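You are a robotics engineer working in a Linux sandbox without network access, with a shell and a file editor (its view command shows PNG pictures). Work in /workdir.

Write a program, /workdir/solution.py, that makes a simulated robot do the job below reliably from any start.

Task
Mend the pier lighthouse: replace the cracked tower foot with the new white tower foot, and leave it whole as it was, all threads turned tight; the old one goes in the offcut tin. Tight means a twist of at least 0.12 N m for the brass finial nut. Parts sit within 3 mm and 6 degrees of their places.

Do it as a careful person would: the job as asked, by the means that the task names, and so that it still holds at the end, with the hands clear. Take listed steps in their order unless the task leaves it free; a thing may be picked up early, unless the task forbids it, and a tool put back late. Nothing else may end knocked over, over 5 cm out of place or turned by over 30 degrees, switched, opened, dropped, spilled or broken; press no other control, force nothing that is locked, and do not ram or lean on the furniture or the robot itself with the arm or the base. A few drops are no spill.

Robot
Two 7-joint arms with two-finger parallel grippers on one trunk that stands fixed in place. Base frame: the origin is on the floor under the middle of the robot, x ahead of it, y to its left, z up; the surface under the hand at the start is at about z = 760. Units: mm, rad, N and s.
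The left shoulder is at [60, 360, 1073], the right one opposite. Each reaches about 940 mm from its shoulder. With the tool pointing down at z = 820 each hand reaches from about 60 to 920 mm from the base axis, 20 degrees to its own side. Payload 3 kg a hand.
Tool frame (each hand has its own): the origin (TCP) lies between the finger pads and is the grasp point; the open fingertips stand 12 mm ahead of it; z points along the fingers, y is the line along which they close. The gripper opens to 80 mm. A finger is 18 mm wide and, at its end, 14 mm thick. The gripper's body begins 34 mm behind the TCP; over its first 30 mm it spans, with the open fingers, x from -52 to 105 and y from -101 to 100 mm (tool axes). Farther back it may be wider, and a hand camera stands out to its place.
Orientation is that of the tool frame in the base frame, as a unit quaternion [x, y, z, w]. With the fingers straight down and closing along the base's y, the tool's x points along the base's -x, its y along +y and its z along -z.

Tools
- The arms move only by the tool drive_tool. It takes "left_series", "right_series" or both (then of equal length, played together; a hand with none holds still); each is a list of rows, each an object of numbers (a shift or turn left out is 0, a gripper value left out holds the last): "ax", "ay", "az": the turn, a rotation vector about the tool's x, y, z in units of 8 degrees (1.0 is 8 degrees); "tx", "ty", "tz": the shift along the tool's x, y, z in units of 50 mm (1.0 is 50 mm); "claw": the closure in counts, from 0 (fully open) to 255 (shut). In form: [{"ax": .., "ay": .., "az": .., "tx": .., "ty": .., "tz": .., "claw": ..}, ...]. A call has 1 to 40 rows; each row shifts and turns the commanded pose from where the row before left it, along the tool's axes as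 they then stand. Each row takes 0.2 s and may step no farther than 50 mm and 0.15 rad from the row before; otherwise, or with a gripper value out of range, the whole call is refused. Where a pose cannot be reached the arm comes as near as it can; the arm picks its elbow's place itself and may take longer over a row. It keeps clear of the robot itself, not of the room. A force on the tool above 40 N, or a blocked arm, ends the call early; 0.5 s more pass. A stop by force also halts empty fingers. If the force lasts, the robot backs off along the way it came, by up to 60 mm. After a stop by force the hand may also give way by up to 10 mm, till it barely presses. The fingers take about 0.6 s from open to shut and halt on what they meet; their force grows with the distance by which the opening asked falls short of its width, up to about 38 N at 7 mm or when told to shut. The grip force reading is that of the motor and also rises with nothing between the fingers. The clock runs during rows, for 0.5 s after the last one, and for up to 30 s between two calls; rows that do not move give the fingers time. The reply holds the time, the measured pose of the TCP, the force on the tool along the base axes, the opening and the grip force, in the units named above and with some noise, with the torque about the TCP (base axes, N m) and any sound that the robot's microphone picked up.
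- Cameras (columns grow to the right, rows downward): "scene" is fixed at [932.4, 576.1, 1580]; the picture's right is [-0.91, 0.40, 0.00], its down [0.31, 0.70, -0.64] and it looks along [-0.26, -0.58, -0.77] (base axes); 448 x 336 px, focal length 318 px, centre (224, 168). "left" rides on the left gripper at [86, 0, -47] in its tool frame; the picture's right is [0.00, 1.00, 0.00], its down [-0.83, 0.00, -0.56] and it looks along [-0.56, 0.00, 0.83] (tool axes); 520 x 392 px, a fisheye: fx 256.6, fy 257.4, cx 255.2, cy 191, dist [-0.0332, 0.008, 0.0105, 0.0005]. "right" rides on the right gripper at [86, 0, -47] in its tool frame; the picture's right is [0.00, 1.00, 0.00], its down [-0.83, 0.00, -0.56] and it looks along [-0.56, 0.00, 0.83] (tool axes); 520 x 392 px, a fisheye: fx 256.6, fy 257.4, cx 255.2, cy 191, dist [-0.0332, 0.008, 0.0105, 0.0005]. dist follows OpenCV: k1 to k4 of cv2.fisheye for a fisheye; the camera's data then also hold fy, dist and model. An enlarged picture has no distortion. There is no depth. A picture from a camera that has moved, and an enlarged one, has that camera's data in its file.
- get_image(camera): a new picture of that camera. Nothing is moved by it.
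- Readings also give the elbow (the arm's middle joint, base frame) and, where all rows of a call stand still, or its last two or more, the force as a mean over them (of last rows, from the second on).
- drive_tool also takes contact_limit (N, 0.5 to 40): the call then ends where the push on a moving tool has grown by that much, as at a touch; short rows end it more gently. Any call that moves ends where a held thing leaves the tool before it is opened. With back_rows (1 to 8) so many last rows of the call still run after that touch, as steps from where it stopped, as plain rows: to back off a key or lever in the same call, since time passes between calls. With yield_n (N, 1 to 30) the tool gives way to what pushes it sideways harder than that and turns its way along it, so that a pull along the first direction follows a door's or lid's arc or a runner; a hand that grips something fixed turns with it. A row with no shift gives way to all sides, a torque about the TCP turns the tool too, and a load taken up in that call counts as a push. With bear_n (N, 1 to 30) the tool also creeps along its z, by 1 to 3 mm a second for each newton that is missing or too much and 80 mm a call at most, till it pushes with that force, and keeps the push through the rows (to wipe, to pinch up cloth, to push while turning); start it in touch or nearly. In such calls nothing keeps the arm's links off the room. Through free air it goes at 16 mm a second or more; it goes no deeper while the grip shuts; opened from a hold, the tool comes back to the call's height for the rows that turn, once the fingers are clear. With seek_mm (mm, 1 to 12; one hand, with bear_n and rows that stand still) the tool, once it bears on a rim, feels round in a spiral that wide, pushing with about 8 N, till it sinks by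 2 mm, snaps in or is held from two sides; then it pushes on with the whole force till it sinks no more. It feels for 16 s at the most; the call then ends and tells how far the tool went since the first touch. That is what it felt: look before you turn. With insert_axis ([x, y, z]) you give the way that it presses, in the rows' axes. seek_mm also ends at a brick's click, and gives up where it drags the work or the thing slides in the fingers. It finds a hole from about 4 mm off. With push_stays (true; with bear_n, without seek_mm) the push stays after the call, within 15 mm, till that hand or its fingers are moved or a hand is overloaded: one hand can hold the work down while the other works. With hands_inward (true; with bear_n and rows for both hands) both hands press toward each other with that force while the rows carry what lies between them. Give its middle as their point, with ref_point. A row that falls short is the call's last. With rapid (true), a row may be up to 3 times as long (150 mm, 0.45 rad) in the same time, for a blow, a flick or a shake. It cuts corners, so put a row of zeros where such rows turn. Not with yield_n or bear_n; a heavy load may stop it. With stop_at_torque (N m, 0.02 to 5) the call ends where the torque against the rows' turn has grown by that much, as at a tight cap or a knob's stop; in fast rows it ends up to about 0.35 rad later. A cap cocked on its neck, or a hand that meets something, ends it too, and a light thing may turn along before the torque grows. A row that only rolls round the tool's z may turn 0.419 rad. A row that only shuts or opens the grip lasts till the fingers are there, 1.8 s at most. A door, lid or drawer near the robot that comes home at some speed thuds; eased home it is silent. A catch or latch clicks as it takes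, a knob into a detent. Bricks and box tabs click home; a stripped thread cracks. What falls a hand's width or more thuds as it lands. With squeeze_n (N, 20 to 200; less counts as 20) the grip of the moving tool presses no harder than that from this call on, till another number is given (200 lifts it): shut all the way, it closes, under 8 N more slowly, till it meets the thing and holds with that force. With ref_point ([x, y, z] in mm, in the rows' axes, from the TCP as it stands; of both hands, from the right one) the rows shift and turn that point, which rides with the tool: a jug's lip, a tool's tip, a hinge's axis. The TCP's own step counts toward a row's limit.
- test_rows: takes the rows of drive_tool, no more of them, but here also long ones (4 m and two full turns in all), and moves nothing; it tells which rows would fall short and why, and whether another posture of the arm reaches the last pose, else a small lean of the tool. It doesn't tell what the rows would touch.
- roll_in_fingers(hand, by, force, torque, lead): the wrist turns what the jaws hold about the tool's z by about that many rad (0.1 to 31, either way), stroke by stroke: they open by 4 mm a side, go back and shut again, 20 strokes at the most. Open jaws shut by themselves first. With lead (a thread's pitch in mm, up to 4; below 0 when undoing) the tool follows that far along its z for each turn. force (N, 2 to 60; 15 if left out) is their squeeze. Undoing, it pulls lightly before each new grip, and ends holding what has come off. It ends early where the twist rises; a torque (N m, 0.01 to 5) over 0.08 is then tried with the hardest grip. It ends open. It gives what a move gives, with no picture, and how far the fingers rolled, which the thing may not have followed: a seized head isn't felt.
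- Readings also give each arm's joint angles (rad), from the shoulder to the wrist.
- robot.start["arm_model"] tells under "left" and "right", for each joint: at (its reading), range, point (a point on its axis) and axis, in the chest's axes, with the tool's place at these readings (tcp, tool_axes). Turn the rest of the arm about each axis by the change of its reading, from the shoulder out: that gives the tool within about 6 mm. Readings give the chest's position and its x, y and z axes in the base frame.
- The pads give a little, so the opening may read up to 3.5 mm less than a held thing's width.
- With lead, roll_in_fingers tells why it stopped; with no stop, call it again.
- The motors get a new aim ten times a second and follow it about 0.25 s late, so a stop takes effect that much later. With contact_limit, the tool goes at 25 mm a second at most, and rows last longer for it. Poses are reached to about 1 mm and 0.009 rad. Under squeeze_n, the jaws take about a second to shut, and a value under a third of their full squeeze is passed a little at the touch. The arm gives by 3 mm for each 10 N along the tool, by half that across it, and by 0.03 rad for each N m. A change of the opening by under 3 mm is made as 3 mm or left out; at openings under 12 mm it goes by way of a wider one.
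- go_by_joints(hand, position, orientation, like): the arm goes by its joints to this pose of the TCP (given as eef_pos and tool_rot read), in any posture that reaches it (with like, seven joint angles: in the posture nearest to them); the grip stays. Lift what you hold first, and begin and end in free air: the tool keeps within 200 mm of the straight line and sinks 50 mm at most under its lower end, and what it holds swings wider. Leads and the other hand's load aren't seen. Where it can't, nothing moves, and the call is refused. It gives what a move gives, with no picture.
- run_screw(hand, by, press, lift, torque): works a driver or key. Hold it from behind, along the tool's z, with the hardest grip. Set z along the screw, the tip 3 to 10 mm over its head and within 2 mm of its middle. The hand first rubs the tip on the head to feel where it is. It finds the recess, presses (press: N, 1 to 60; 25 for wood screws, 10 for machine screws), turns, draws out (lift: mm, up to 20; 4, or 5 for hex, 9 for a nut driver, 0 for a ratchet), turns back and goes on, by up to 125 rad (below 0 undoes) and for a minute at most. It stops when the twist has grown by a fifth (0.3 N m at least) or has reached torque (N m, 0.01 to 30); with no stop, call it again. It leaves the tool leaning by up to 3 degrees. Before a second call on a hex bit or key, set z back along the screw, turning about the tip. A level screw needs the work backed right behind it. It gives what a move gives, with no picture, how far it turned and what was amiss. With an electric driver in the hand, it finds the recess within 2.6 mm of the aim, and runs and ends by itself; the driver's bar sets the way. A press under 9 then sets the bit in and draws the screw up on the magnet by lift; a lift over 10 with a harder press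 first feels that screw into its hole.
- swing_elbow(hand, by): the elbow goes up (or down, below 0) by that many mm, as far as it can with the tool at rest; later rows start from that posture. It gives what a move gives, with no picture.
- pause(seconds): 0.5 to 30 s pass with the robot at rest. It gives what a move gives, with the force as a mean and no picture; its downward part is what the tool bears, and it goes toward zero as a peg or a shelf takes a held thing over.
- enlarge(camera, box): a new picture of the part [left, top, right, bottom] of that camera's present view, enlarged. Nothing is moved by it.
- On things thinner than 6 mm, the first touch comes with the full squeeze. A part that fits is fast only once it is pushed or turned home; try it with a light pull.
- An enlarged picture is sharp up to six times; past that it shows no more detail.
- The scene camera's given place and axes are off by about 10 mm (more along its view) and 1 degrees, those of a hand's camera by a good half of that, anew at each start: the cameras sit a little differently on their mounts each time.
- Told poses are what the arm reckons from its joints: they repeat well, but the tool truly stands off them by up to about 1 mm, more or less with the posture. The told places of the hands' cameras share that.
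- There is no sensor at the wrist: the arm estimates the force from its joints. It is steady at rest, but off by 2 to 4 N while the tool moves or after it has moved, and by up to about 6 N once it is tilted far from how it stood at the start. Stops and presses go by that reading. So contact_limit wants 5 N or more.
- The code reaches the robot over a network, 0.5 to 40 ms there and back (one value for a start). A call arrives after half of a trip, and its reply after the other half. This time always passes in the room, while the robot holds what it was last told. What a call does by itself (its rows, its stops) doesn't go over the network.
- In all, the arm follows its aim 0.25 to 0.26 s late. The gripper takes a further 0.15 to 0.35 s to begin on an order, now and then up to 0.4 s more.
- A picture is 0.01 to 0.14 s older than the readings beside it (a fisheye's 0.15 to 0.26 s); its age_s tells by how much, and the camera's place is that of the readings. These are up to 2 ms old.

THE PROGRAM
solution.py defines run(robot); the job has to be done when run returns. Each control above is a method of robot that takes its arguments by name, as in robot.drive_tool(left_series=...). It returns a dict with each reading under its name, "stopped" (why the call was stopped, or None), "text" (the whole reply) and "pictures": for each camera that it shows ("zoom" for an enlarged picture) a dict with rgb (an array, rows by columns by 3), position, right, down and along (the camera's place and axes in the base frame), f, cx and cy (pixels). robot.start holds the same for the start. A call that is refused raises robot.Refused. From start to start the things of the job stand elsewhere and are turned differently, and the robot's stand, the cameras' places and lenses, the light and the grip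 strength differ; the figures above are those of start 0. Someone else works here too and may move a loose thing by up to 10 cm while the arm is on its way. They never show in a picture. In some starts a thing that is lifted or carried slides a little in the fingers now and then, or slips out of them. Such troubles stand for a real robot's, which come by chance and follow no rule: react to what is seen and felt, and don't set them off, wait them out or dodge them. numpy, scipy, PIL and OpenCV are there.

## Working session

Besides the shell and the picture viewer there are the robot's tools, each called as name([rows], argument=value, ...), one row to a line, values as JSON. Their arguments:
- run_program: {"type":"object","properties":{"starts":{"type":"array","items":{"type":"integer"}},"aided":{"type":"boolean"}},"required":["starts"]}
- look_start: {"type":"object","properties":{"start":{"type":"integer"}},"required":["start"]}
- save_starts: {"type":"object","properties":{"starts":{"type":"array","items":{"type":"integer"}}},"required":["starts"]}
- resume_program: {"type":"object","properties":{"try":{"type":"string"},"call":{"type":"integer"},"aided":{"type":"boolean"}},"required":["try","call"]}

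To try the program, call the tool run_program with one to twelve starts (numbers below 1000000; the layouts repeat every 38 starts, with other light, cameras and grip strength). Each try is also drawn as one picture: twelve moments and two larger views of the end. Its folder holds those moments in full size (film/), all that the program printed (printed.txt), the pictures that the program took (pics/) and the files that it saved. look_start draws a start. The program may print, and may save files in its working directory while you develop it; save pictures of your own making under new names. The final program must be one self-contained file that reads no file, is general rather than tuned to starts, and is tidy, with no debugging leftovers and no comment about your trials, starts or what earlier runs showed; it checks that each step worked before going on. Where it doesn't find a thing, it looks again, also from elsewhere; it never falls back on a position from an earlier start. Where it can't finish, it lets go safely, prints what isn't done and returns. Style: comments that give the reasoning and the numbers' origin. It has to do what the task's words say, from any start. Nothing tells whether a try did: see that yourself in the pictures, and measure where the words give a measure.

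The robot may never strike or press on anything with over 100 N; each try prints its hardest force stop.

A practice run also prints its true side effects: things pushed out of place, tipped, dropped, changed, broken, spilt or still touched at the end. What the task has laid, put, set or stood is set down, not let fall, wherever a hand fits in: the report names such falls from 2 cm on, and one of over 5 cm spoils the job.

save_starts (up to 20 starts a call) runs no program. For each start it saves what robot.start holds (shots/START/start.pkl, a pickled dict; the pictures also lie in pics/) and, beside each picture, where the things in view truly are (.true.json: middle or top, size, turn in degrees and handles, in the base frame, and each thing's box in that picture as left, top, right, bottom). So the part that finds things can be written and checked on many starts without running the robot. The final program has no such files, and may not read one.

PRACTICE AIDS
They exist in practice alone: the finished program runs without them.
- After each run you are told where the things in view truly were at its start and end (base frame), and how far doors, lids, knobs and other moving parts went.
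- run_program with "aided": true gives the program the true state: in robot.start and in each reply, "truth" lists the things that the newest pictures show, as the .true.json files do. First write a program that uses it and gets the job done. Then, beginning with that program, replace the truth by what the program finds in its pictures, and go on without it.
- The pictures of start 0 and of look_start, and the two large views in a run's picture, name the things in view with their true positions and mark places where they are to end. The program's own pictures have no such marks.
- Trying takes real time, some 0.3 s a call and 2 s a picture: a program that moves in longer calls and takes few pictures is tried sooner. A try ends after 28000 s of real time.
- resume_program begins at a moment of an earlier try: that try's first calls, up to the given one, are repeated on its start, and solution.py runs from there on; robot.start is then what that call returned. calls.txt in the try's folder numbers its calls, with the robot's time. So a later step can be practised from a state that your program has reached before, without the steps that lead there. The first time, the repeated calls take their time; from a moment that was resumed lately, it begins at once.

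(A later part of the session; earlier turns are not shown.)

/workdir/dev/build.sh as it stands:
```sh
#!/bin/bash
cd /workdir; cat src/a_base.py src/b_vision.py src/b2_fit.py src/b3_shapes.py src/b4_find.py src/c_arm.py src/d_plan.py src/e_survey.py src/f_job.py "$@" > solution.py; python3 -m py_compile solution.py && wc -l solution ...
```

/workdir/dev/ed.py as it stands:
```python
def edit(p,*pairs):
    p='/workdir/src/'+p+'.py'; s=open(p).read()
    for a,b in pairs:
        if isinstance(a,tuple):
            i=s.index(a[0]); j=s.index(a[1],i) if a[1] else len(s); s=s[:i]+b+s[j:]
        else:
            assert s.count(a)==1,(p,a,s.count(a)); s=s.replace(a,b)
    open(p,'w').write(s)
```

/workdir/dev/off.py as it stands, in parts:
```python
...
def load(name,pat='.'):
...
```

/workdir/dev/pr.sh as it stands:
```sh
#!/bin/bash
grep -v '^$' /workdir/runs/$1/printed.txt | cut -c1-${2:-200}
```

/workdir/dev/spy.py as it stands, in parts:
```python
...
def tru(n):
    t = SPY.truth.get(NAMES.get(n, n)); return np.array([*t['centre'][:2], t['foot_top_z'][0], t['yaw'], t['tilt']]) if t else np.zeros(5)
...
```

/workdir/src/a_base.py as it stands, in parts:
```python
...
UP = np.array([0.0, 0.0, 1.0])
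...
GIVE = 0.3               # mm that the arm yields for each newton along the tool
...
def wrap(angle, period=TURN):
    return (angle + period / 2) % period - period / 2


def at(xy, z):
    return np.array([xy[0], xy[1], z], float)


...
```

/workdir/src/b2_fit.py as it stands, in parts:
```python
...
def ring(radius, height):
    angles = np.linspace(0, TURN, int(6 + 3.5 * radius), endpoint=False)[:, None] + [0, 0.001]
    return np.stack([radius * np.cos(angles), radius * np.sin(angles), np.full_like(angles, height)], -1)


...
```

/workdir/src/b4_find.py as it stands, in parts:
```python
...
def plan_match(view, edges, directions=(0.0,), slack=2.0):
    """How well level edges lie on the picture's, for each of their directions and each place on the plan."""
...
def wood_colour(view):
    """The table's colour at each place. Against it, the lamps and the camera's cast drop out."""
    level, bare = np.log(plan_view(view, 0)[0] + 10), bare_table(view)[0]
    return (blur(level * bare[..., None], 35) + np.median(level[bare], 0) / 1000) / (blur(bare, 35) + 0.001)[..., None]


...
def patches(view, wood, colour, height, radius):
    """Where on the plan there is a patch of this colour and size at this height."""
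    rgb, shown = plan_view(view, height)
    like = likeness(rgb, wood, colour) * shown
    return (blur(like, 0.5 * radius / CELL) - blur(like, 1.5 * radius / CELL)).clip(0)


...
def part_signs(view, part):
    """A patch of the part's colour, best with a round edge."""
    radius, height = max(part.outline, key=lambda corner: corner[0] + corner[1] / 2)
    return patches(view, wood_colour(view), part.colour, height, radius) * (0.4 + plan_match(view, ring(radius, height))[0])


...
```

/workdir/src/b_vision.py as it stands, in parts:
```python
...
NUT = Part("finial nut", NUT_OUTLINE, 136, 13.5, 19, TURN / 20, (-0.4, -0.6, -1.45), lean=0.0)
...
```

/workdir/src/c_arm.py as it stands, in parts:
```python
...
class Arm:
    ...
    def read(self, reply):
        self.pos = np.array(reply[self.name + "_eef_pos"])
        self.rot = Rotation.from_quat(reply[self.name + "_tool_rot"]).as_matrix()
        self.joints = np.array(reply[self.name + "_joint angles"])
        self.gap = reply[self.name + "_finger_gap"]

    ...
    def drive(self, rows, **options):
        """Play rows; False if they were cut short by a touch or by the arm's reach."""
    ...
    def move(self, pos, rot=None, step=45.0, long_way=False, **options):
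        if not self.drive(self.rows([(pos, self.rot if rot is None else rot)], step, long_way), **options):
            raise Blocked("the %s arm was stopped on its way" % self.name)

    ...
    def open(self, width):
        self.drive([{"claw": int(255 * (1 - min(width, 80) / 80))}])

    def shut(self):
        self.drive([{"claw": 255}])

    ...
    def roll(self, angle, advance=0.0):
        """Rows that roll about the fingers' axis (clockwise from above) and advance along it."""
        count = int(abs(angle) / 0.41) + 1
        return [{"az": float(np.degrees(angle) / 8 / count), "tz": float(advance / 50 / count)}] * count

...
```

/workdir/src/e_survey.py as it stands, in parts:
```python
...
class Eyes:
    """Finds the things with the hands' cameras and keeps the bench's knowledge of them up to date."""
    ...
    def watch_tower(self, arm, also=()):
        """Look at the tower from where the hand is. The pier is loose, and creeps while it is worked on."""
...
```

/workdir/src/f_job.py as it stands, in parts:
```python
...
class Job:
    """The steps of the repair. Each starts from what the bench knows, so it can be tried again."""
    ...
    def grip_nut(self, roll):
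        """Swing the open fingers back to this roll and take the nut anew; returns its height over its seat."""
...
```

```bash
cd /workdir/dev && python3 - <<'E'
from ed import edit
edit('b4_find',(('def part_signs','def colour_share'),'''def part_signs(view, part):
    """A round edge of the part's size, best round a patch of its colour; in shade, white looks like the table."""
    radius, height = max(part.outline, key=lambda corner: corner[0] + corner[1] / 2)
    roundness = plan_match(view, ring(radius, height))[0].clip(0)
    return roundness ** 2 * (0.2 + patches(view, wood_colour(view), part.colour, height, radius))


'''))
edit('e_survey',('/ 350) ** 2), 4):','/ 350) ** 2), 8):'))
E
cat > x1.py <<'E'

def slip(job):
    arm = job.arm
    def rd(w):
        r = SPY.pause(seconds=0.6); print(w, np.array(r['right_eef_pos']), np.array(r['right_ft_force']), np.array(r['right_ft_torque'])[2], r['right_grasp_force'])
    job.grip_nut(0); rd('gripped')
    for k in range(3): arm.drive(arm.roll(0, 2)); rd('down')
    for k in range(5): arm.drive(arm.roll(0.05)); rd('cw')
    job.eyes.watch_tower(arm); print(tru(NUT), tru('model pier'))
    job.grip_nut(0); arm.open(38); arm.move(arm.pos + 3 * UP); arm.shut(); rd('gripped')
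    for k in range(7):
        if not arm.drive(arm.roll(0, 1.5)): break
        rd('down')
    arm.open(38); rd('open')
_steps = Job.steps
Job.steps = lambda s: _steps(s)[:1] + [('x', lambda: slip(s), None)]
E
./build.sh dev/spy.py dev/x1.py
```

```text
1383 solution.py
```

run_program(starts=[100], aided=true)

```text
start 100: the program ran to its end; ended at 118 s after 99 calls; force stops 0; side effects: none; picture: runs/021_start100/film.png
truly, at the start (base frame, mm): model pier middle [613.0, -81.0, 832.0], turned -33.0 degrees; white tower foot middle [628.0, 22.0, 778.0], turned -71.0 degrees; red tower top middle [613.0, -81.0, 833.0], turned -33.0 degrees; black gallery middle [613.0, -81.0, 856.0], turned -33.0 degrees; yellow lantern middle [613.0, -81.0, 869.0], turned -33.0 degrees; green roof middle [613.0, -81.0, 888.0], turned -33.0 degrees; brass finial nut middle [613.0, -81.0, 906.0], turned -33.0 degrees; cracked tower foot middle [613.0, -81.0, 800.0], turned -33.0 degrees; offcut tin top [700.0, -560.0, 761.0], turned -90.0 degrees; frigate hull middle [630.0, 190.0, 769.0], turned -93.0 degrees; destroyer hull middle [700.0, 200.0, 769.0], turned -78.0 degrees; tug hull middle [785.0, 200.0, 770.0], turned -85.0 degrees; cork sanding block middle [640.0, -400.0, 772.0], turned -82.0 degrees; kitchen scale tare button middle [784.0, 375.0, 779.0], slid to -0.0 (shut 0.0, open 2.0); dusting brush middle [615.0, -570.0, 776.0], turned -87.0 degrees; tiny wide delta jet middle [950.0, 60.0, 768.0], turned -90.0 degrees
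truly, at the end (base frame, mm): model pier middle [614.0, -81.0, 832.0], turned -33.0 degrees; white tower foot middle [628.0, 22.0, 778.0], turned -71.0 degrees; red tower top middle [614.0, -81.0, 833.0], turned -33.0 degrees; black gallery middle [614.0, -81.0, 856.0], turned -33.0 degrees; yellow lantern middle [614.0, -81.0, 869.0], turned -33.0 degrees; green roof middle [614.0, -81.0, 888.0], turned -33.0 degrees; brass finial nut middle [614.0, -81.0, 906.0], turned -37.0 degrees; cracked tower foot middle [614.0, -81.0, 800.0], turned -33.0 degrees; offcut tin top [700.0, -560.0, 761.0], turned -90.0 degrees; tiny jet middle [640.0, -228.0, 764.0], turned -90.0 degrees; spare runner middle [640.0, -230.0, 762.0], turned -90.0 degrees; middle table drawer middle [517.0, -30.0, 654.0], slid to 0.0 (shut 0.0, open 310.0); frigate hull middle [630.0, 190.0, 769.0], turned -93.0 degrees; destroyer hull middle [700.0, 200.0, 769.0], turned -78.0 degrees; cork sanding block middle [640.0, -400.0, 772.0], turned -82.0 degrees; tug hull middle [785.0, 200.0, 770.0], turned -85.0 degrees
truly, parts that move: kitchen scale tare button slides from 0 (shut) to 2 (open) mm: -0 at the start, -0 to -0 on the way, -0 at the end; middle table drawer slides from 0 (shut) to 310 (open) mm: 0 at the start, 0 to 0 on the way, 0 at the end
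down [613.2 -80.6 912.1] [0.5 1.6 1.7] -0.11 19.7
down [613.2 -80.6 912.1] [-0.2  1.1  6. ] -0.11 20.0
down [613.3 -80.5 912. ] [-0.9  0.6  8. ] -0.11 19.9
down [613.6 -80.3 910.8] [-1.2  0.7  9.2] 0.0 19.8
down [613.6 -80.5 908.8] [-3.1  1.9  9.3] 0.06 20.3
down [613.7 -80.3 908.1] [-3.1  1.8  9.4] 0.08 20.1
down [613.8 -80.2 907.1] [-1.3  2.8 10.5] 0.02 19.8
open [613.8 -80.2 907.1] [0.7 1.7 0.2] 0.06 0.1
The lighthouse is mended and the cracked foot is in the tin.
 99 118.1 cpu 30.405315683
```

```bash
cd /workdir/dev && ./pr.sh 021_start100 | tail -n +7
```

```text
(0.1 0) gripped [613.2 -80.4 909.3] [0.3 1.8 1.2] 0.12 19.9
down [613.2 -80.4 909.3] [1.5 1.5 3.9] 0.13 20.0
down [613.3 -80.4 909.2] [0.5 0.6 8. ] 0.15 19.7
down [613.3 -80.2 907.9] [-1.2  0.2 10.5] 0.12 20.1
cw [613.6 -80.1 907.2] [-1.3 -0.3  7.2] 0.11 20.0
cw [613.6 -79.8 907.1] [-1.3  0.2  8.6] 0.16 20.2
cw [613.7 -80.1 907.1] [-0.2  0.3  6.9] 0.22 20.0
cw [613.7 -80.1 907.1] [3.7 2.4 3.8] 0.29 19.9
cw [613.7 -80.1 907.1] [3.3 2.6 3.6] 0.17 19.7
[613. -81. 896. -37.   0.] [613. -81. 760. -33.   0.]
(0.4 0) gripped [613.3 -80.6 912.2] [-0.7  2.3 -0.7] -0.11 19.8
down [613.2 -80.6 912.1] [0.5 1.6 1.7] -0.11 19.7
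down [613.2 -80.6 912.1] [-0.2  1.1  6. ] -0.11 20.0
down [613.3 -80.5 912. ] [-0.9  0.6  8. ] -0.11 19.9
down [613.6 -80.3 910.8] [-1.2  0.7  9.2] 0.0 19.8
down [613.6 -80.5 908.8] [-3.1  1.9  9.3] 0.06 20.3
down [613.7 -80.3 908.1] [-3.1  1.8  9.4] 0.08 20.1
down [613.8 -80.2 907.1] [-1.3  2.8 10.5] 0.02 19.8
open [613.8 -80.2 907.1] [0.7 1.7 0.2] 0.06 0.1
The lighthouse is mended and the cracked foot is in the tin.
 99 118.1 cpu 30.405315683
```

```bash
cd /workdir/dev && cat > tq.py <<'E'
import pickle,sys,glob,numpy as np
for pat in sys.argv[1:]:
  for run in sorted(glob.glob('/workdir/runs/%s*'%pat)):
    L=pickle.load(open(run+'/log.pkl','rb')); out=[];prev=None
    for i,l in enumerate(L):
        if l[0].startswith('put_on/tighten:') and L[i+2][4]=='enlarge':
            T=L[i+2][3]; rel=T['brass finial nut']['yaw']-T['model pier']['yaw']
            if prev is not None: out.append('%d:%d'%(-((rel-prev+180)%360-180),50*(l[2]['right_ft_torque'][2]+L[i+1][2]['right_ft_torque'][2])))
            prev=rel; g=L[i-1][2]['right_grasp_force']
    if out: print(run[-8:],g,' '.join(out[-(34 if run.endswith('100') else 15):]))
E
python3 tq.py 019 020 | cut -c1-400; grep -l roll_in_fingers ../runs/0{0,1}*/solution.py | tr '\n' ' '
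```

```text
start100 20.1 13:10 12:3 13:12 13:15 12:14 12:23 11:2 0:4 2:14 1:0 0:17 0:12 0:-9 0:-13 1:4 0:-2 2:-8 -1:4 0:7 0:1 1:5 0:-2 0:16 0:26 0:8 0:-3 0:-2 1:4 1:10 0:9 0:-14 11:-2 0:-16 0:-18
start101 22.7 13:0 13:9 12:6 13:7 13:10 11:20 13:17 11:-2 12:19 5:11 2:11 5:22 0:-16 1:9 0:8
start102 36.9 13:-8 13:-13 12:-8 13:7 13:-25 13:-18 12:5 13:-6 12:13 13:-9 12:5 8:-2 0:-6 1:-3 0:-7
start107 24.9 13:-13 13:-16 13:-18 12:-23 13:-7 13:-20 12:1 13:-3 12:-12 11:-13 2:-14 0:2 1:-9 0:-4 0:-11
0_start0 37.7 13:1 11:2 13:-3 13:-8 12:-1 13:3 12:0 13:-5 12:13 13:4 12:2 3:21 0:6
0_start1 30.0 13:-3 12:-19 13:-15 13:-24 12:-22 13:-6 13:8 11:-9 9:9 7:-1 1:8 3:0 0:6 0:-1 0:-4
start113 22.9 13:-8 13:6 12:-7 8:3 0:-1 1:-3 0:-10 1:2 1:2 1:-6 1:-4 0:15 0:11 0:4 0:-7
_start17 33.4 12:2 13:-2 12:2 13:16 13:-2 12:0 13:0 12:0 12:1 11:3 11:5 4:11 1:6 2:6 0:9
0_start2 33.5 13:2 12:7 13:2 13:1 12:3 13:5 12:9 13:19 11:26 6:27 0:6 1:0 0:6 3:12 0:-1
0_start3 26.9 12:7 13:34 12:6 13:27 12:12 13:22 13:28 12:20 10:10 0:14 6:29 4:35 0:0 0:23 0:10
0_start4 37.2 12:2 13:-3 13:3 13:6 12:8 13:-1 12:7 13:0 12:8 11:15 11:5 3:10 3:31 2:7 0:7
0_start5 37.9 13:-18 13:-22 12:-22 13:-18 12:-18 12:-28 13:-9 13:-11 11:-29 13:-2 10:-9 10:-1 1:5 2:-3 0:-24
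0_start7 33.4 13:13 12:0 13:0 12:0 13:-1 12:15 13:0 13:0 12:20 13:4 12:17 7:25 0:13
../runs/005_start2/solution.py ../runs/012_start13/solution.py ../runs/012_start15/solution.py ../runs/012_start2/solution.py ../runs/012_start3/solution.py ../runs/012_start5/solution.py ../runs/012_start7/solution.py 
```

```bash
cd /workdir && grep -n "roll_in_fingers\|stop_at_torque" runs/0{0,1}[0-9]_start2/solution.py | cut -c1-220 | head -20; for r in 005_start2 012_start2 012_start3; do echo == $r; grep -i "roll\|twist" runs/$r/printed.txt | cut -c1-330 | head -6; done
```

```text
runs/005_start2/solution.py:86:        r=b.call('roll_in_fingers',hand=h,by=-6.28,force=20,torque=0.4,lead=-1.0)
runs/012_start2/solution.py:113:            S('tight %s'%T,D(spin(1.6,s=0.05),bear_n=10,push_stays=True,stop_at_torque=T)); print(tq(b,4))
runs/012_start2/solution.py:117:            S('tight %s'%T,D(spin(3.8),bear_n=8,push_stays=True,stop_at_torque=T)); print(tq(b,4))
runs/012_start2/solution.py:121:            S('tight %s'%T,D(spin(3.8,s=0.2),bear_n=8,push_stays=True,stop_at_torque=T)); print(tq(b,4))
runs/012_start2/solution.py:125:            S('roll %s'%T,b.call('roll_in_fingers',hand=h,by=2.0,force=15,torque=T,lead=0.8))
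== 005_start2
{'stopped': None, 'time': 33.7, 'fingers rolled': -6.283, 'strokes': 3} [ 434.9 -154.3  908.1] [1.0, -0.002, 0.0, 0.0] 31.3 [-3.3, -1.5, -0.2] [0.22, -0.29, 0.01]
{'stopped': None, 'time': 65.3, 'fingers rolled': -6.283, 'strokes': 3} [ 435.1 -153.8  908.9] [1.0, -0.006, -0.002, 0.0] 31.3 [-1.2, -1.0, 0.5] [0.3, -0.28, 0.05]
{'stopped': None, 'time': 97.0, 'fingers rolled': -6.283, 'strokes': 3} [ 435.2 -153.6  909.4] [1.0, -0.005, -0.003, 0.004] 31.3 [-1.3, -1.0, -0.9] [0.18, -0.11, 0.08]
{'stopped': None, 'time': 128.6, 'fingers rolled': -6.283, 'strokes': 3} [ 434.9 -153.6  910.7] [1.0, -0.005, 0.002, 0.004] 31.3 [-0.9, -0.5, 1.6] [0.02, -0.05, 0.0]
{'stopped': None, 'time': 160.8, 'fingers rolled': -6.283, 'strokes': 3} [ 435.6 -153.8  911.3] [1.0, -0.007, 0.004, 0.002] 31.3 [-1.4, -2.0, -0.4] [0.33, -0.08, 0.04]
== 012_start2
== 012_start3
```

```bash
cd /workdir && for r in 009_start2 010_start2 011_start2 013_start2; do echo == $r; grep -v '^$' runs/$r/printed.txt | wc -l; grep -i "torque\|stop" runs/$r/printed.txt | cut -c1-200 | head -5; done; grep -h -i "roll_in" runs/012_start*/calls.txt | cut -c1-300 | head -5; tail -n 30 runs/012_start2/solution.py | cut -c1-200
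```

```text
== 009_start2
136
try 2.4 221.8 [436.0, -149.8, 934.6] 0.367 40.7 [-2.3, -1.3, 1.6] [0.08, -0.52, -0.19] {'stopped': "stopped in row 4 (right hand): the force on the tool changed by as much as was asked; the commanded 
try 1.9 224.6 [436.3, -151.6, 933.8] 0.365 40.7 [-3.0, -1.5, 0.9] [0.26, -0.35, -0.2] {'stopped': "stopped in row 4 (right hand): the force on the tool changed by as much as was asked; the commanded p
try 1.4 227.5 [436.5, -152.0, 928.5] 0.37 40.7 [-1.4, -2.0, 1.6] [0.19, -0.26, -0.19] {'stopped': None}
slide 233.1 [436.3, -151.9, 811.9] 0.372 40.7 [0.4, -1.4, 0.6] [0.19, -0.15, -0.04] {'stopped': "stopped in row 24 (right hand): the force on the tool changed by as much as was asked; the commanded po
try 2.4 250.0 [437.6, -151.7, 922.2] 0.365 33.4 [-0.6, -2.1, 0.4] [0.21, -0.08, -0.03] {'stopped': None}
== 010_start2
50
turn nut 900.0 y-109 pier [437.0, -152.0, 833.0] y-81 326.5 [436.3, -151.5, 913.8] 1.833 19.1 [-1.8, -0.1, -2.0] [0.1, -0.48, 0.03] {'stopped': None}
turn nut 900.0 y-41 pier [436.0, -152.0, 833.0] y-94 335.6 [436.2, -152.4, 913.1] 1.834 19.1 [-2.0, 0.0, 0.5] [0.11, -0.29, 0.03] {'stopped': None}
turn nut 899.0 y26 pier [436.0, -152.0, 833.0] y-129 345.4 [435.8, -151.5, 912.5] 1.831 18.9 [-0.1, 0.2, -1.1] [0.03, -0.19, 0.15] {'stopped': None}
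turn nut 898.0 y94 pier [437.0, -152.0, 833.0] y-147 354.4 [436.9, -152.3, 911.6] 1.841 19.1 [-0.3, -0.5, 1.2] [0.03, -0.13, 0.05] {'stopped': None}
turn nut 898.0 y161 pier [435.0, -152.0, 833.0] y-146 362.6 [435.5, -152.1, 911.0] 1.857 18.9 [-1.6, -1.4, 0.7] [0.02, -0.34, 0.01] {'stopped': None}
== 011_start2
48
turn nut 900.0 y-109 pier [437.0, -152.0, 832.0] y-72 327.8 [437.1, -151.5, 913.4] 1.834 18.9 [-2.5, -2.5, 6.6] [0.1, -0.21, -0.1] {'stopped': None}
turn nut 899.0 y-41 pier [437.0, -152.0, 832.0] y-72 337.9 [436.8, -152.3, 913.0] 1.843 19.1 [1.9, -2.9, 5.8] [0.21, -0.16, 0.04] {'stopped': None}
turn nut 899.0 y26 pier [437.0, -152.0, 832.0] y-72 348.3 [437.2, -152.2, 911.9] 1.841 18.9 [-0.8, -4.7, 8.1] [0.34, -0.04, -0.15] {'stopped': None}
turn nut 898.0 y94 pier [437.0, -152.0, 832.0] y-72 358.6 [436.9, -152.2, 911.2] 1.848 19.1 [0.8, -4.9, 4.7] [0.3, -0.09, -0.14] {'stopped': None}
turn nut 897.0 y162 pier [438.0, -152.0, 833.0] y-74 369.0 [437.5, -153.6, 911.2] 1.845 18.9 [0.9, -3.4, 7.3] [0.05, -0.34, -0.13] {'stopped': None}
== 013_start2
18
15 32.8 s roll_in_fingers
17 44.9 s roll_in_fingers
    D=lambda rows,**k: b.call('drive_tool',right_series=rows,**k)
    def S(tag,r): st(tag+' '+tr(b),r); return r
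    print('free',tq(b))
    S('grip',D([{'claw':255}]))
    if v=='A':
        S('loosen',D([Z]*3+spin(-0.5,s=0.1),bear_n=10,push_stays=True)); print(tq(b))
        S('back',D(spin(0.35,s=0.1),bear_n=10,push_stays=True)); print(tq(b))
        for i in range(12):
            S('t',D(spin(0.08,s=0.04),bear_n=10,push_stays=True)); print(tq(b,4))
    if v=='B':
        for T in (0.1,0.15,0.2,0.25,0.3,0.4):
            S('loosen',D([Z]*3+spin(-0.8,s=0.1),bear_n=10,push_stays=True))
            S('tight %s'%T,D(spin(1.6,s=0.05),bear_n=10,push_stays=True,stop_at_torque=T)); print(tq(b,4))
    if v=='C':
        for T in (0.05,0.08,0.12,0.16,0.2):
            S('loosen',D([Z]*3+spin(-3),bear_n=8,push_stays=True))
            S('tight %s'%T,D(spin(3.8),bear_n=8,push_stays=True,stop_at_torque=T)); print(tq(b,4))
    if v=='F':
        for T in (0.05,0.08,0.12,0.16,0.2):
            S('loosen',D([Z]*3+spin(-3),bear_n=8,push_stays=True))
            S('tight %s'%T,D(spin(3.8,s=0.2),bear_n=8,push_stays=True,stop_at_torque=T)); print(tq(b,4))
    if v=='D':
        for T in (0.15,0.25):
            S('loosen',D([{'claw':255}]+[Z]*3+spin(-1,s=0.1),bear_n=8))
            S('roll %s'%T,b.call('roll_in_fingers',hand=h,by=2.0,force=15,torque=T,lead=0.8))
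    if v=='E':
        for N in (1,5,10,15,20):
            S('turn %s'%N,D([Z]*3+spin(0.4,s=0.05),bear_n=N,push_stays=True)); print(tq(b,6))
    b.claw(h,cl(40)); b.move(h,b.pose(h)[0]+[0,0,50]); print(tr(b))
    print('\n'*2000)
```

```bash
cd /workdir && for s in 2 3 5 7 13 15; do echo == $s; grep -v '^$' runs/012_start$s/printed.txt | sed -E 's/\[[0-9]{3}\.[0-9], [^]]*\]//g; s/stopped in row//; s/\(right hand\)//; s/the commanded.*//' | tail -n +3 | head -16 | cut -c1-210 | paste - - | cut -c1-250; done 2>&1 | head -50
```

```text
== 2
move right [ 436. -154.  960.] err [-0.8  0.2 -0.1] [0.344 0.229 0.229] F [-1.4, 0.0, 0.8] T [-0.08, -0.15, 0.0] gap 29.9 t 5.6	move right [ 436. -154.  915.] err [-0.2  0.4  0.6] [ 0.15  -0.173  0.017] F [-1.6, -1.2, -0.8] T [0.15, -0.11, 0.12] gap 
move right [ 436. -154.  911.] err [-0.4 -0.9  0. ] [ 0.15  -0.173  0.017] F [-2.2, -1.2, 0.1] T [0.14, -0.39, 0.06] gap 29.9 t 8.9	{'stopped': None, 'text': 'every row is in reach', 'every row is in reach': '', 'truth': [{'name': 'model pier', 'cent
free Tz 0.060+-0.000[0.06, 0.06, 0.06, 0.06, 0.06, 0.06]	grip nut 896.0 y-92 pier  y-92 16.1  -0.951 19.1 [-2.6, -2.4, -0.3] [0.21, -0.32, 0.13] {'stopped': None}
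loosen nut 896.0 y-64 pier  y-92 18.2  -1.44 19.1 [-4.6, -3.0, 10.9] [0.27, -0.28, 0.07] {'stopped': None}	Tz 0.075+-0.002[0.07, 0.08, 0.08, 0.07, 0.08, 0.07]
back nut 896.0 y-84 pier  y-92 25.6  -1.093 19.1 [-3.4, -4.5, 10.4] [0.02, -0.39, 0.08] {'stopped': None}	Tz 0.053+-0.004[0.07, 0.06, 0.05, 0.05, 0.05, 0.04]
t nut 896.0 y-88 pier  y-92 32.5  -1.018 19.1 [-1.2, -1.9, 9.8] [0.31, -0.01, 0.13] {'stopped': None}	Tz 0.092+-0.002[0.1, 0.09, 0.09, 0.09]
t nut 896.0 y-92 pier  y-92 37.4  -0.937 19.1 [-2.5, -1.4, 9.3] [0.22, -0.12, 0.0] {'stopped': None}	Tz -0.055+-0.006[-0.04, -0.05, -0.07, -0.06]
t nut 896.0 y-95 pier  y-92 42.4  -0.862 19.1 [-2.9, -0.7, 12.2] [0.02, -0.2, 0.11] {'stopped': None}	Tz 0.017+-0.004[0.01, 0.02, 0.03, 0.01]
== 3
move right [ 473. -147.  960.] err [0.  0.1 0. ] [0.344 0.344 0.115] F [-0.6, -1.0, 0.9] T [0.17, -0.28, 0.27] gap 30.3 t 5.8	move right [ 473. -147.  915.] err [-0.3  0.   0.3] [0.    0.    0.246] F [0.0, -0.4, 1.1] T [0.3, -0.15, 0.11] gap 30.3 t 8
move right [ 473. -147.  911.] err [-0.1  0.2 -0.1] [0.    0.    0.246] F [0.1, -1.1, 1.4] T [0.26, -0.23, 0.27] gap 30.3 t 9.2	{'stopped': None, 'text': 'every row is in reach', 'every row is in reach': '', 'truth': [{'name': 'model pier', 'centre':
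free Tz 0.277+-0.002[0.28, 0.27, 0.28, 0.28, 0.28, 0.27]	grip nut 896.0 y-67 pier  y-67 16.5  -0.942 19.2 [1.0, -0.2, 0.4] [0.15, -0.22, 0.21] {'stopped': None}
loosen nut 896.0 y-21 pier  y-67 19.2  -1.747 19.2 [-3.2, -1.3, 8.6] [-0.07, -0.04, 0.17] {'stopped': None}	tight 0.1 nut 896.0 y-52 pier  y-67 23.2  -1.18 19.2 [-1.3, -0.2, 0.8] [0.02, -0.18, 0.29] {'stopped': ' 12 : the torque grew by the amount as
Tz 0.290+-0.000[0.29, 0.29, 0.29, 0.29]	loosen nut 896.0 y-7 pier  y-67 30.0  -1.972 19.2 [-4.0, -1.6, 6.4] [0.2, -0.19, 0.17] {'stopped': None}
tight 0.15 nut 896.0 y-27 pier  y-66 32.2  -1.602 19.2 [0.4, -0.7, 0.3] [0.04, 0.08, 0.25] {'stopped': ' 9 : the torque grew by the amount asked; 	Tz 0.242+-0.007[0.26, 0.25, 0.24, 0.22]
loosen nut 896.0 y18 pier  y-66 39.0  -2.405 19.2 [-3.7, 0.7, 9.0] [-0.33, -0.03, 0.07] {'stopped': None}	tight 0.2 nut 896.0 y5 pier  y-66 41.1  -2.157 19.2 [-2.2, -0.1, 1.0] [-0.05, -0.2, 0.2] {'stopped': ' 6 : the torque grew by the amount asked; 
Tz 0.190+-0.004[0.19, 0.19, 0.2, 0.18]	loosen nut 896.0 y50 pier  y-66 47.8  -2.955 19.2 [-2.2, -2.9, 10.4] [0.47, -0.06, -0.04] {'stopped': None}
== 5
move right [410. -58. 960.] err [ 0.1 -1.1  0.9] [ 0.115 -0.115 -0.229] F [-0.3, -0.6, -0.4] T [-0.13, -0.14, -0.13] gap 30.0 t 5.4	move right [410. -58. 915.] err [-0.1 -0.1  0.1] [ 0.114  0.009 -0.009] F [-0.3, -0.8, 1.0] T [-0.02, 0.0, -0.01] gap 
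move right [410. -58. 911.] err [ 0.1 -0.2 -0.5] [-0.457 -0.036  0.106] F [-0.3, -0.7, 0.3] T [-0.07, 0.04, -0.12] gap 30.0 t 9.2	{'stopped': None, 'text': 'every row is in reach', 'every row is in reach': '', 'truth': [{'name': 'model pier', 'centre
free Tz -0.115+-0.002[-0.12, -0.12, -0.11, -0.12, -0.11, -0.11]	grip nut 896.0 y-126 pier  y-126 16.4  0.564 19.1 [-0.2, 0.2, 0.1] [-0.07, 0.01, -0.15] {'stopped': None}
loosen nut 896.0 y46 pier  y-124 19.6  -2.436 19.1 [-4.3, -2.0, 6.9] [-0.2, 0.03, -0.19] {'stopped': None}	tight 0.05 nut 896.0 y20 pier  y-125 20.7  -1.969 19.1 [-0.8, 0.3, 1.0] [0.09, -0.07, -0.14] {'stopped': ' 3 : the torque grew by the amount as
Tz -0.150+-0.000[-0.15, -0.15, -0.15, -0.15]	loosen nut 896.0 y116 pier  y-125 27.2  -3.651 19.1 [-4.2, -5.3, 8.8] [-0.03, -0.3, 0.0] {'stopped': None, 'right hand out of reach, approached as far as the arm can': 'row 8 (row 8: joint 7 at its end (1 
tight 0.08 nut 896.0 y-101 pier  y-125 30.5  0.15 19.1 [-0.3, -1.7, 7.4] [-0.23, -0.17, -0.27] {'stopped': None}	Tz -0.270+-0.005[-0.28, -0.28, -0.26, -0.26]
loosen nut 896.0 y71 pier  y-125 37.8  -2.859 19.1 [-3.9, -1.6, 7.7] [-0.08, -0.04, -0.27] {'stopped': None}	tight 0.12 nut 896.0 y22 pier  y-125 39.3  -2.002 19.1 [0.3, -0.2, 0.3] [-0.03, -0.27, -0.06] {'stopped': ' 3 : the torque grew by the amount
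Tz -0.083+-0.002[-0.08, -0.08, -0.09, -0.08]	loosen nut 896.0 y116 pier  y-125 45.8  -3.643 19.1 [-2.3, -5.1, 8.2] [0.05, 0.0, -0.12] {'stopped': None, 'right hand out of reach, approached as far as the arm can': 'row 8 (row 8: joint 7 at its end (1 
== 7
move right [ 440. -113.  960.] err [-0.5  0.5 -0.8] [ 0.344 -0.115  0.344] F [-0.2, -2.0, 0.5] T [0.23, 0.17, 0.03] gap 30.1 t 4.8	move right [ 440. -113.  915.] err [ 0.1 -0.4  1.3] [0.    0.    0.552] F [-0.7, -2.0, 0.3] T [0.25, 0.02, -0.13] gap 3
move right [ 440. -113.  911.] err [ 0.2  0.  -0.8] [-0.162  0.003 -0.096] F [-0.6, -0.4, 0.1] T [0.03, 0.22, 0.13] gap 30.1 t 8.1	{'stopped': None, 'text': 'every row is in reach', 'every row is in reach': '', 'truth': [{'name': 'model pier', 'centr
free Tz 0.130+-0.000[0.13, 0.13, 0.13, 0.13, 0.13, 0.13]	grip nut 896.0 y-79 pier  y-79 15.1  -0.963 18.9 [-1.0, -0.5, 0.1] [0.03, 0.21, 0.15] {'stopped': None}
loosen nut 896.0 y-22 pier  y-79 18.4  -1.963 18.9 [-4.5, -3.9, 8.2] [0.26, -0.11, -0.06] {'stopped': None}	roll 0.15 nut 896.0 y-101 pier  y-79 32.8  -0.522 31.1 [-0.6, -3.4, 1.0] [0.29, -0.08, 0.15] {'stopped': 'the twist at the wrist rose to the t
loosen nut 896.0 y-46 pier  y-79 36.9  -1.518 18.9 [-3.9, -2.5, 8.0] [0.13, 0.03, 0.0] {'stopped': None}	roll 0.25 nut 896.0 y-122 pier  y-101 44.9  0.482 30.4 [0.0, -1.0, 0.4] [0.14, 0.04, -0.02] {'stopped': None, 'fingers rolled': 2.007, 'strokes':
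claw 128 [ 439.5 -113.4  909.7] gap 40.2 0.1 F [0.0, -1.0, 0.5] None t 45.8	move right [ 439.5 -113.4  959.7] err [-0.9  0.5  0. ]  F [-0.4, -1.5, -1.3] T [0.09, -0.07, 0.02] gap 40.2 t 46.7
nut 896.0 y-122 pier  y-101	
== 13
move right [ 479. -100.  960.] err [ 0.1 -1.6 -0.5] [-0.115  0.     0.229] F [2.2, -0.1, -0.2] T [0.0, 0.26, -0.08] gap 29.6 t 6.0	move right [ 479. -100.  915.] err [-0.2  0.2 -0.3] [-0.083 -0.242  0.058] F [1.4, 1.7, -2.2] T [-0.17, 0.14, -0.02] ga
move right [ 479. -100.  911.] err [0.3 0.1 0.4] [-0.085 -0.404  0.058] F [0.8, 2.2, -0.8] T [-0.21, 0.08, 0.02] gap 29.6 t 10.2	{'stopped': None, 'text': 'every row is in reach', 'every row is in reach': '', 'truth': [{'name': 'model pier', 'centre'
free Tz 0.032+-0.003[0.03, 0.02, 0.03, 0.04, 0.03, 0.04]	grip nut 896.0 y-105 pier  y-105 17.5  -0.939 18.9 [1.9, 1.9, -0.8] [-0.18, 0.09, 0.06] {'stopped': None}
turn 1 nut 896.0 y-126 pier  y-107 20.2  -0.545 19.0 [1.0, 1.4, -0.7] [-0.16, 0.16, -0.01] {'stopped': None}	Tz -0.075+-0.007[-0.05, -0.08, -0.06, -0.07, -0.1, -0.09]
turn 5 nut 896.0 y-135 pier  y-108 29.1  -0.147 19.2 [0.1, -1.5, 4.6] [0.0, 0.02, 0.15] {'stopped': None}	Tz 0.107+-0.006[0.13, 0.12, 0.1, 0.1, 0.09, 0.1]
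turn 10 nut 896.0 y-136 pier  y-108 38.0  0.243 18.9 [1.8, 1.4, 8.6] [-0.3, 0.03, 0.1] {'stopped': None}	Tz 0.077+-0.003[0.09, 0.08, 0.07, 0.07, 0.08, 0.07]
turn 15 nut 896.0 y-139 pier  y-108 46.9  0.644 19.1 [2.6, -0.4, 15.4] [-0.37, 0.16, 0.13] {'stopped': None}	Tz 0.017+-0.010[0.07, 0.01, 0.0, 0.01, 0.02, -0.01]
turn 20 nut 896.0 y-149 pier  y-108 55.8  1.035 19.0 [0.4, -5.8, 19.3] [-0.51, 0.12, -0.03] {'stopped': None}	Tz -0.047+-0.006[-0.05, -0.02, -0.06, -0.04, -0.05, -0.06]
== 15
move right [ 457. -146.  960.] err [-0.5  0.4 -0.4] [0.229 0.115 0.115] F [0.5, -0.4, 0.6] T [-0.03, 0.01, 0.1] gap 29.9 t 5.5	move right [ 457. -146.  915.] err [ 0.1 -0.4  0.4] [-0.236 -0.222 -0.116] F [-0.2, 0.0, 1.1] T [-0.05, 0.08, 0.12] gap 29.
move right [ 457. -146.  911.] err [-0.6  0.4  0. ] [ 0.229 -0.007 -0.001] F [-0.2, 0.7, 0.9] T [-0.16, 0.02, 0.03] gap 29.9 t 8.3	{'stopped': None, 'text': 'every row is in reach', 'every row is in reach': '', 'truth': [{'name': 'model pier', 'centr
free Tz 0.028+-0.002[0.02, 0.03, 0.03, 0.03, 0.03, 0.03]	grip nut 896.0 y-92 pier  y-92 15.7  0.552 19.1 [-0.2, 0.2, 0.9] [-0.15, 0.03, 0.02] {'stopped': None}
loosen nut 896.0 y79 pier  y-92 19.0  -2.445 19.1 [-0.3, -2.8, 7.9] [-0.11, 0.02, 0.05] {'stopped': None}	tight 0.05 nut 896.0 y-72 pier  y-92 22.4  0.204 19.1 [-0.7, -0.7, 0.3] [0.01, -0.05, 0.05] {'stopped': ' 15 : the torque grew by the amount ask
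Tz 0.020+-0.004[0.02, 0.02, 0.03, 0.01]	loosen nut 896.0 y99 pier  y-92 29.8  -2.786 19.1 [-0.6, -0.5, 9.3] [-0.09, 0.0, 0.09] {'stopped': None}
```

```bash
cd /workdir/dev && grep "^roll 0.15" ../runs/012_start7/printed.txt | cut -c100-500; cat > x2.py <<'E'

def exp(job):
    arm = job.arm
    def rel():
        job.eyes.watch_tower(arm); return 'rel %d pier %d' % (wrap(tru(NUT)[3] - tru('model pier')[3], 360), tru('model pier')[3])
    def on_roof(n):
        job.grip_nut(0); arm.open(26); arm.move(at(arm.pos, 907 - n * GIVE), step=2); arm.shut()
    def undo():
        for k in range(4):
            job.eyes.watch_tower(arm); r = wrap(tru(NUT)[3] - tru('model pier')[3], 360)
            if r > 30: break
            on_roof(12); arm.drive(arm.roll(np.radians(r - 40)))
    job.grip_nut(0); print('grip', SPY.last['right_grasp_force'])
    for T in (0.03, 0.06, 0.08, 0.1, 0.12, 0.15, 0.12, 0.2):
        undo(); job.grip_nut(0)
        r = SPY.roll_in_fingers(hand='right', by=1.5, force=15, torque=T, lead=0.8); arm.read(r)
        print('T', T, rel(), r['fingers rolled'], str(r['stopped'])[:150])
    for name, n, steps, ang in (('free', 0, 6, 0.25), ('roof', 12, 10, 0.25), ('fast', 12, 2, 1.2), ('roof25', 25, 10, 0.25)):
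        undo(); out = []
        on_roof(n) if n else job.grip_nut(0)
        for k in range(steps):
            arm.drive(arm.roll(ang)); out.append(rel().replace('rel ', '').replace(' pier ', '/') + ':%d' % SPY.last['right_ft_force'][2])
        print(name, *out, arm.pos[2], arm.gap)
    arm.open(38)
Eyes.find_tin = lambda *a: None
Eyes.find_part = lambda *a: None
_steps = Job.steps
Job.steps = lambda s: _steps(s)[:1] + [('x', lambda: exp(s), None)]
E
./build.sh dev/spy.py dev/x2.py
```

```text
[-0.6, -3.4, 1.0] [0.29, -0.08, 0.15] {'stopped': 'the twist at the wrist rose to the torque asked for', 'fingers rolled': 1.1, 'strokes': 3}
1395 solution.py
```

run_program(starts=[100,102], aided=true)

```text
start 100: the program ran to its end; ended at 426 s after 384 calls; force stops 0; side effects: none; picture: runs/022_start100/film.png
truly, at the start (base frame, mm): model pier middle [613.0, -81.0, 832.0], turned -33.0 degrees; white tower foot middle [628.0, 22.0, 778.0], turned -71.0 degrees; red tower top middle [613.0, -81.0, 833.0], turned -33.0 degrees; black gallery middle [613.0, -81.0, 856.0], turned -33.0 degrees; yellow lantern middle [613.0, -81.0, 869.0], turned -33.0 degrees; green roof middle [613.0, -81.0, 888.0], turned -33.0 degrees; brass finial nut middle [613.0, -81.0, 906.0], turned -33.0 degrees; cracked tower foot middle [613.0, -81.0, 800.0], turned -33.0 degrees; offcut tin top [700.0, -560.0, 761.0], turned -90.0 degrees; frigate hull middle [630.0, 190.0, 769.0], turned -93.0 degrees; destroyer hull middle [700.0, 200.0, 769.0], turned -78.0 degrees; tug hull middle [785.0, 200.0, 770.0], turned -85.0 degrees; cork sanding block middle [640.0, -400.0, 772.0], turned -82.0 degrees; kitchen scale tare button middle [784.0, 375.0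, 779.0], slid to -0.0 (shut 0.0, open 2.0); dusting brush middle [615.0, -570.0, 776.0], turned -87.0 degrees; tiny wide delta jet middle [950.0, 60.0, 768.0], turned -90.0 degrees
truly, at the end (base frame, mm): model pier middle [613.0, -78.0, 832.0], turned -44.0 degrees; white tower foot middle [628.0, 22.0, 778.0], turned -71.0 degrees; red tower top middle [613.0, -78.0, 833.0], turned -45.0 degrees; black gallery middle [613.0, -78.0, 856.0], turned -45.0 degrees; yellow lantern middle [613.0, -78.0, 869.0], turned -45.0 degrees; green roof middle [613.0, -78.0, 888.0], turned -45.0 degrees; brass finial nut middle [613.0, -78.0, 906.0], turned -152.0 degrees; cracked tower foot middle [613.0, -78.0, 800.0], turned -45.0 degrees; offcut tin top [700.0, -560.0, 761.0], turned -90.0 degrees; tiny jet middle [640.0, -228.0, 764.0], turned -90.0 degrees; spare runner middle [640.0, -230.0, 762.0], turned -90.0 degrees; middle table drawer middle [517.0, -30.0, 654.0], slid to 0.0 (shut 0.0, open 310.0); frigate hull middle [630.0, 190.0, 769.0], turned -93.0 degrees; destroyer hull middle [700.0, 200.0, 769.0], turned -78.0 degrees; cork sanding block middle [640.0, -400.0, 772.0], turned -82.0 degrees; tug hull middle [785.0, 200.0, 770.0], turned -85.0 degrees
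truly, parts that move: kitchen scale tare button slides from 0 (shut) to 2 (open) mm: -0 at the start, -0 to -0 on the way, -0 at the end; middle table drawer slides from 0 (shut) to 310 (open) mm: 0 at the start, 0 to 0 on the way, 0 at the end
 (0.7 0) free 24/-42:-1 12/-42:-1 6/-42:0 -6/-42:0 -18/-42:0 -17/-44:0 909.6 19.2
(0.2 0) (0.6 0) roof 24/-44:5 10/-44:6 -4/-44:7 -18/-44:6 -33/-44:6 -46/-44:7 -60/-44:5 -74/-44:8 -88/-44:8 -99/-44:5 906.3 19.4
(0.5 0) (0.4 0) fast -33/-44:5 -100/-44:7 906.4 19.4
(0.3 0) (0.5 0) roof25 21/-44:13 7/-44:11 -8/-44:12 -22/-44:12 -37/-44:11 -51/-44:11 -66/-44:11 -80/-44:11 -94/-44:12 -108/-44:11 906.5 19.4
The lighthouse is mended and the cracked foot is in the tin.
384 426.1 cpu 47.510319755999994

start 102: the program ran to its end; ended at 425 s after 384 calls; force stops 0; side effects: none; picture: runs/022_start102/film.png
truly, at the start (base frame, mm): model pier middle [663.0, -142.0, 832.0], turned -48.0 degrees; white tower foot middle [534.0, -14.0, 778.0], turned -83.0 degrees; red tower top middle [663.0, -142.0, 833.0], turned -48.0 degrees; black gallery middle [663.0, -142.0, 856.0], turned -48.0 degrees; yellow lantern middle [663.0, -142.0, 869.0], turned -48.0 degrees; green roof middle [663.0, -142.0, 888.0], turned -48.0 degrees; brass finial nut middle [663.0, -142.0, 906.0], turned -48.0 degrees; cracked tower foot middle [663.0, -142.0, 800.0], turned -48.0 degrees; offcut tin top [600.0, -610.0, 761.0], turned -90.0 degrees; frigate hull middle [530.0, 140.0, 769.0], turned -93.0 degrees; destroyer hull middle [600.0, 150.0, 769.0], turned -78.0 degrees; tug hull middle [685.0, 150.0, 770.0], turned -85.0 degrees; cork sanding block middle [540.0, -450.0, 772.0], turned -82.0 degrees; tiny jet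 middle [540.0, -278.0, 764.0], turned -90.0 degrees; spare runner middle [540.0, -280.0, 762.0], turned -90.0 degrees
truly, at the end (base frame, mm): model pier middle [659.0, -140.0, 832.0], turned -64.0 degrees; white tower foot middle [534.0, -14.0, 778.0], turned -83.0 degrees; red tower top middle [659.0, -140.0, 833.0], turned -65.0 degrees; black gallery middle [659.0, -140.0, 856.0], turned -65.0 degrees; yellow lantern middle [659.0, -140.0, 869.0], turned -65.0 degrees; green roof middle [659.0, -140.0, 888.0], turned -70.0 degrees; brass finial nut middle [659.0, -140.0, 906.0], turned -164.0 degrees; cracked tower foot middle [659.0, -140.0, 800.0], turned -65.0 degrees; offcut tin top [600.0, -610.0, 761.0], turned -90.0 degrees; tiny jet middle [540.0, -278.0, 764.0], turned -90.0 degrees; spare runner middle [540.0, -280.0, 762.0], turned -90.0 degrees; tiny tow tractor middle [847.0, -165.0, 763.0], turned -90.0 degrees; tiny folded-wing radar plane middle [855.0, -97.0, 772.0], turned -90.0 degrees; sprue stub middle [851.0, -176.0, 762.0], turned -90.0 degrees; tiny tow tractor middle [857.0, -145.0, 764.0], turned -90.0 degrees; tiny narrow delta jet middle [847.0, -64.0, 769.0], turned -90.0 degrees
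truly, parts that move: kitchen scale tare button slides from 0 (shut) to 2 (open) mm: -0 at the start, -0 to -0 on the way, -0 at the end
.1 0) (0.4 0) free 25/-48:0 11/-48:0 -3/-48:0 -14/-48:0 -22/-51:0 -23/-63:0 909.7 18.9
(0.3 0) (0.7 0) roof 25/-63:7 11/-63:7 -4/-63:7 -18/-63:7 -32/-63:7 -47/-63:6 -61/-63:7 -75/-63:7 -90/-63:6 -104/-63:8 907.1 19.2
(0.5 0) (0.5 0) fast -26/-64:7 -95/-64:8 907.1 18.9
(0.2 0) (0.7 0) roof25 28/-63:13 13/-63:14 -1/-63:14 -16/-63:12 -30/-63:14 -43/-64:13 -57/-64:13 -72/-64:13 -86/-64:11 -100/-64:12 906.6 19.2
The lighthouse is mended and the cracked foot is in the tin.
384 425.4 cpu 47.760830577
```

```bash
cd /workdir/dev && for s in 100 102; do ./pr.sh 022_start$s 400 | tail -n +4 | sed -E 's/\([-0-9. ]*\) //g'; done
```

```text
grip 19.6
  ! 59 : roll_in_fingers None the twist at the wrist rose to the torque asked for
T 0.03 rel 39 pier -33 0.035 the twist at the wrist rose to the torque asked for
  ! 70 : roll_in_fingers None the twist at the wrist rose to the torque asked for
T 0.06 rel 13 pier -34 0.314 the twist at the wrist rose to the torque asked for
  ! 93 : roll_in_fingers None the twist at the wrist rose to the torque asked for
T 0.08 rel 5 pier -34 0.489 the twist at the wrist rose to the torque asked for
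  ! 116 : roll_in_fingers None the twist at the wrist rose to the torque asked for
T 0.1 rel -3 pier -38 0.977 the twist at the wrist rose to the torque asked for
  ! 139 : roll_in_fingers None the twist at the wrist rose to the torque asked for
T 0.12 rel -10 pier -38 0.838 the twist at the wrist rose to the torque asked for
T 0.15 rel -20 pier -39 1.501 None
  ! 185 : roll_in_fingers None the twist at the wrist rose to the torque asked for
T 0.12 rel -9 pier -42 0.82 the twist at the wrist rose to the torque asked for
T 0.2 rel -19 pier -42 1.501 None
free 24/-42:-1 12/-42:-1 6/-42:0 -6/-42:0 -18/-42:0 -17/-44:0 909.6 19.2
roof 24/-44:5 10/-44:6 -4/-44:7 -18/-44:6 -33/-44:6 -46/-44:7 -60/-44:5 -74/-44:8 -88/-44:8 -99/-44:5 906.3 19.4
fast -33/-44:5 -100/-44:7 906.4 19.4
roof25 21/-44:13 7/-44:11 -8/-44:12 -22/-44:12 -37/-44:11 -51/-44:11 -66/-44:11 -80/-44:11 -94/-44:12 -108/-44:11 906.5 19.4
The lighthouse is mended and the cracked foot is in the tin.
384 426.1 cpu 47.510319755999994
grip 36.5
  ! 59 : roll_in_fingers None the twist at the wrist rose to the torque asked for
T 0.03 rel 37 pier -48 0.035 the twist at the wrist rose to the torque asked for
  ! 70 : roll_in_fingers None the twist at the wrist rose to the torque asked for
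T 0.06 rel 16 pier -48 0.314 the twist at the wrist rose to the torque asked for
  ! 93 : roll_in_fingers None the twist at the wrist rose to the torque asked for
T 0.08 rel 3 pier -48 0.489 the twist at the wrist rose to the torque asked for
  ! 116 : roll_in_fingers None the twist at the wrist rose to the torque asked for
T 0.1 rel -3 pier -47 0.838 the twist at the wrist rose to the torque asked for
  ! 139 : roll_in_fingers None the twist at the wrist rose to the torque asked for
T 0.12 rel -9 pier -47 0.838 the twist at the wrist rose to the torque asked for
T 0.15 rel -26 pier -47 1.501 None
  ! 185 : roll_in_fingers None the twist at the wrist rose to the torque asked for
T 0.12 rel -9 pier -47 0.838 the twist at the wrist rose to the torque asked for
T 0.2 rel -25 pier -48 1.501 None
free 25/-48:0 11/-48:0 -3/-48:0 -14/-48:0 -22/-51:0 -23/-63:0 909.7 18.9
roof 25/-63:7 11/-63:7 -4/-63:7 -18/-63:7 -32/-63:7 -47/-63:6 -61/-63:7 -75/-63:7 -90/-63:6 -104/-63:8 907.1 19.2
fast -26/-64:7 -95/-64:8 907.1 18.9
roof25 28/-63:13 13/-63:14 -1/-63:14 -16/-63:12 -30/-63:14 -43/-64:13 -57/-64:13 -72/-64:13 -86/-64:11 -100/-64:12 906.6 19.2
The lighthouse is mended and the cracked foot is in the tin.
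384 425.4 cpu 47.760830577
```

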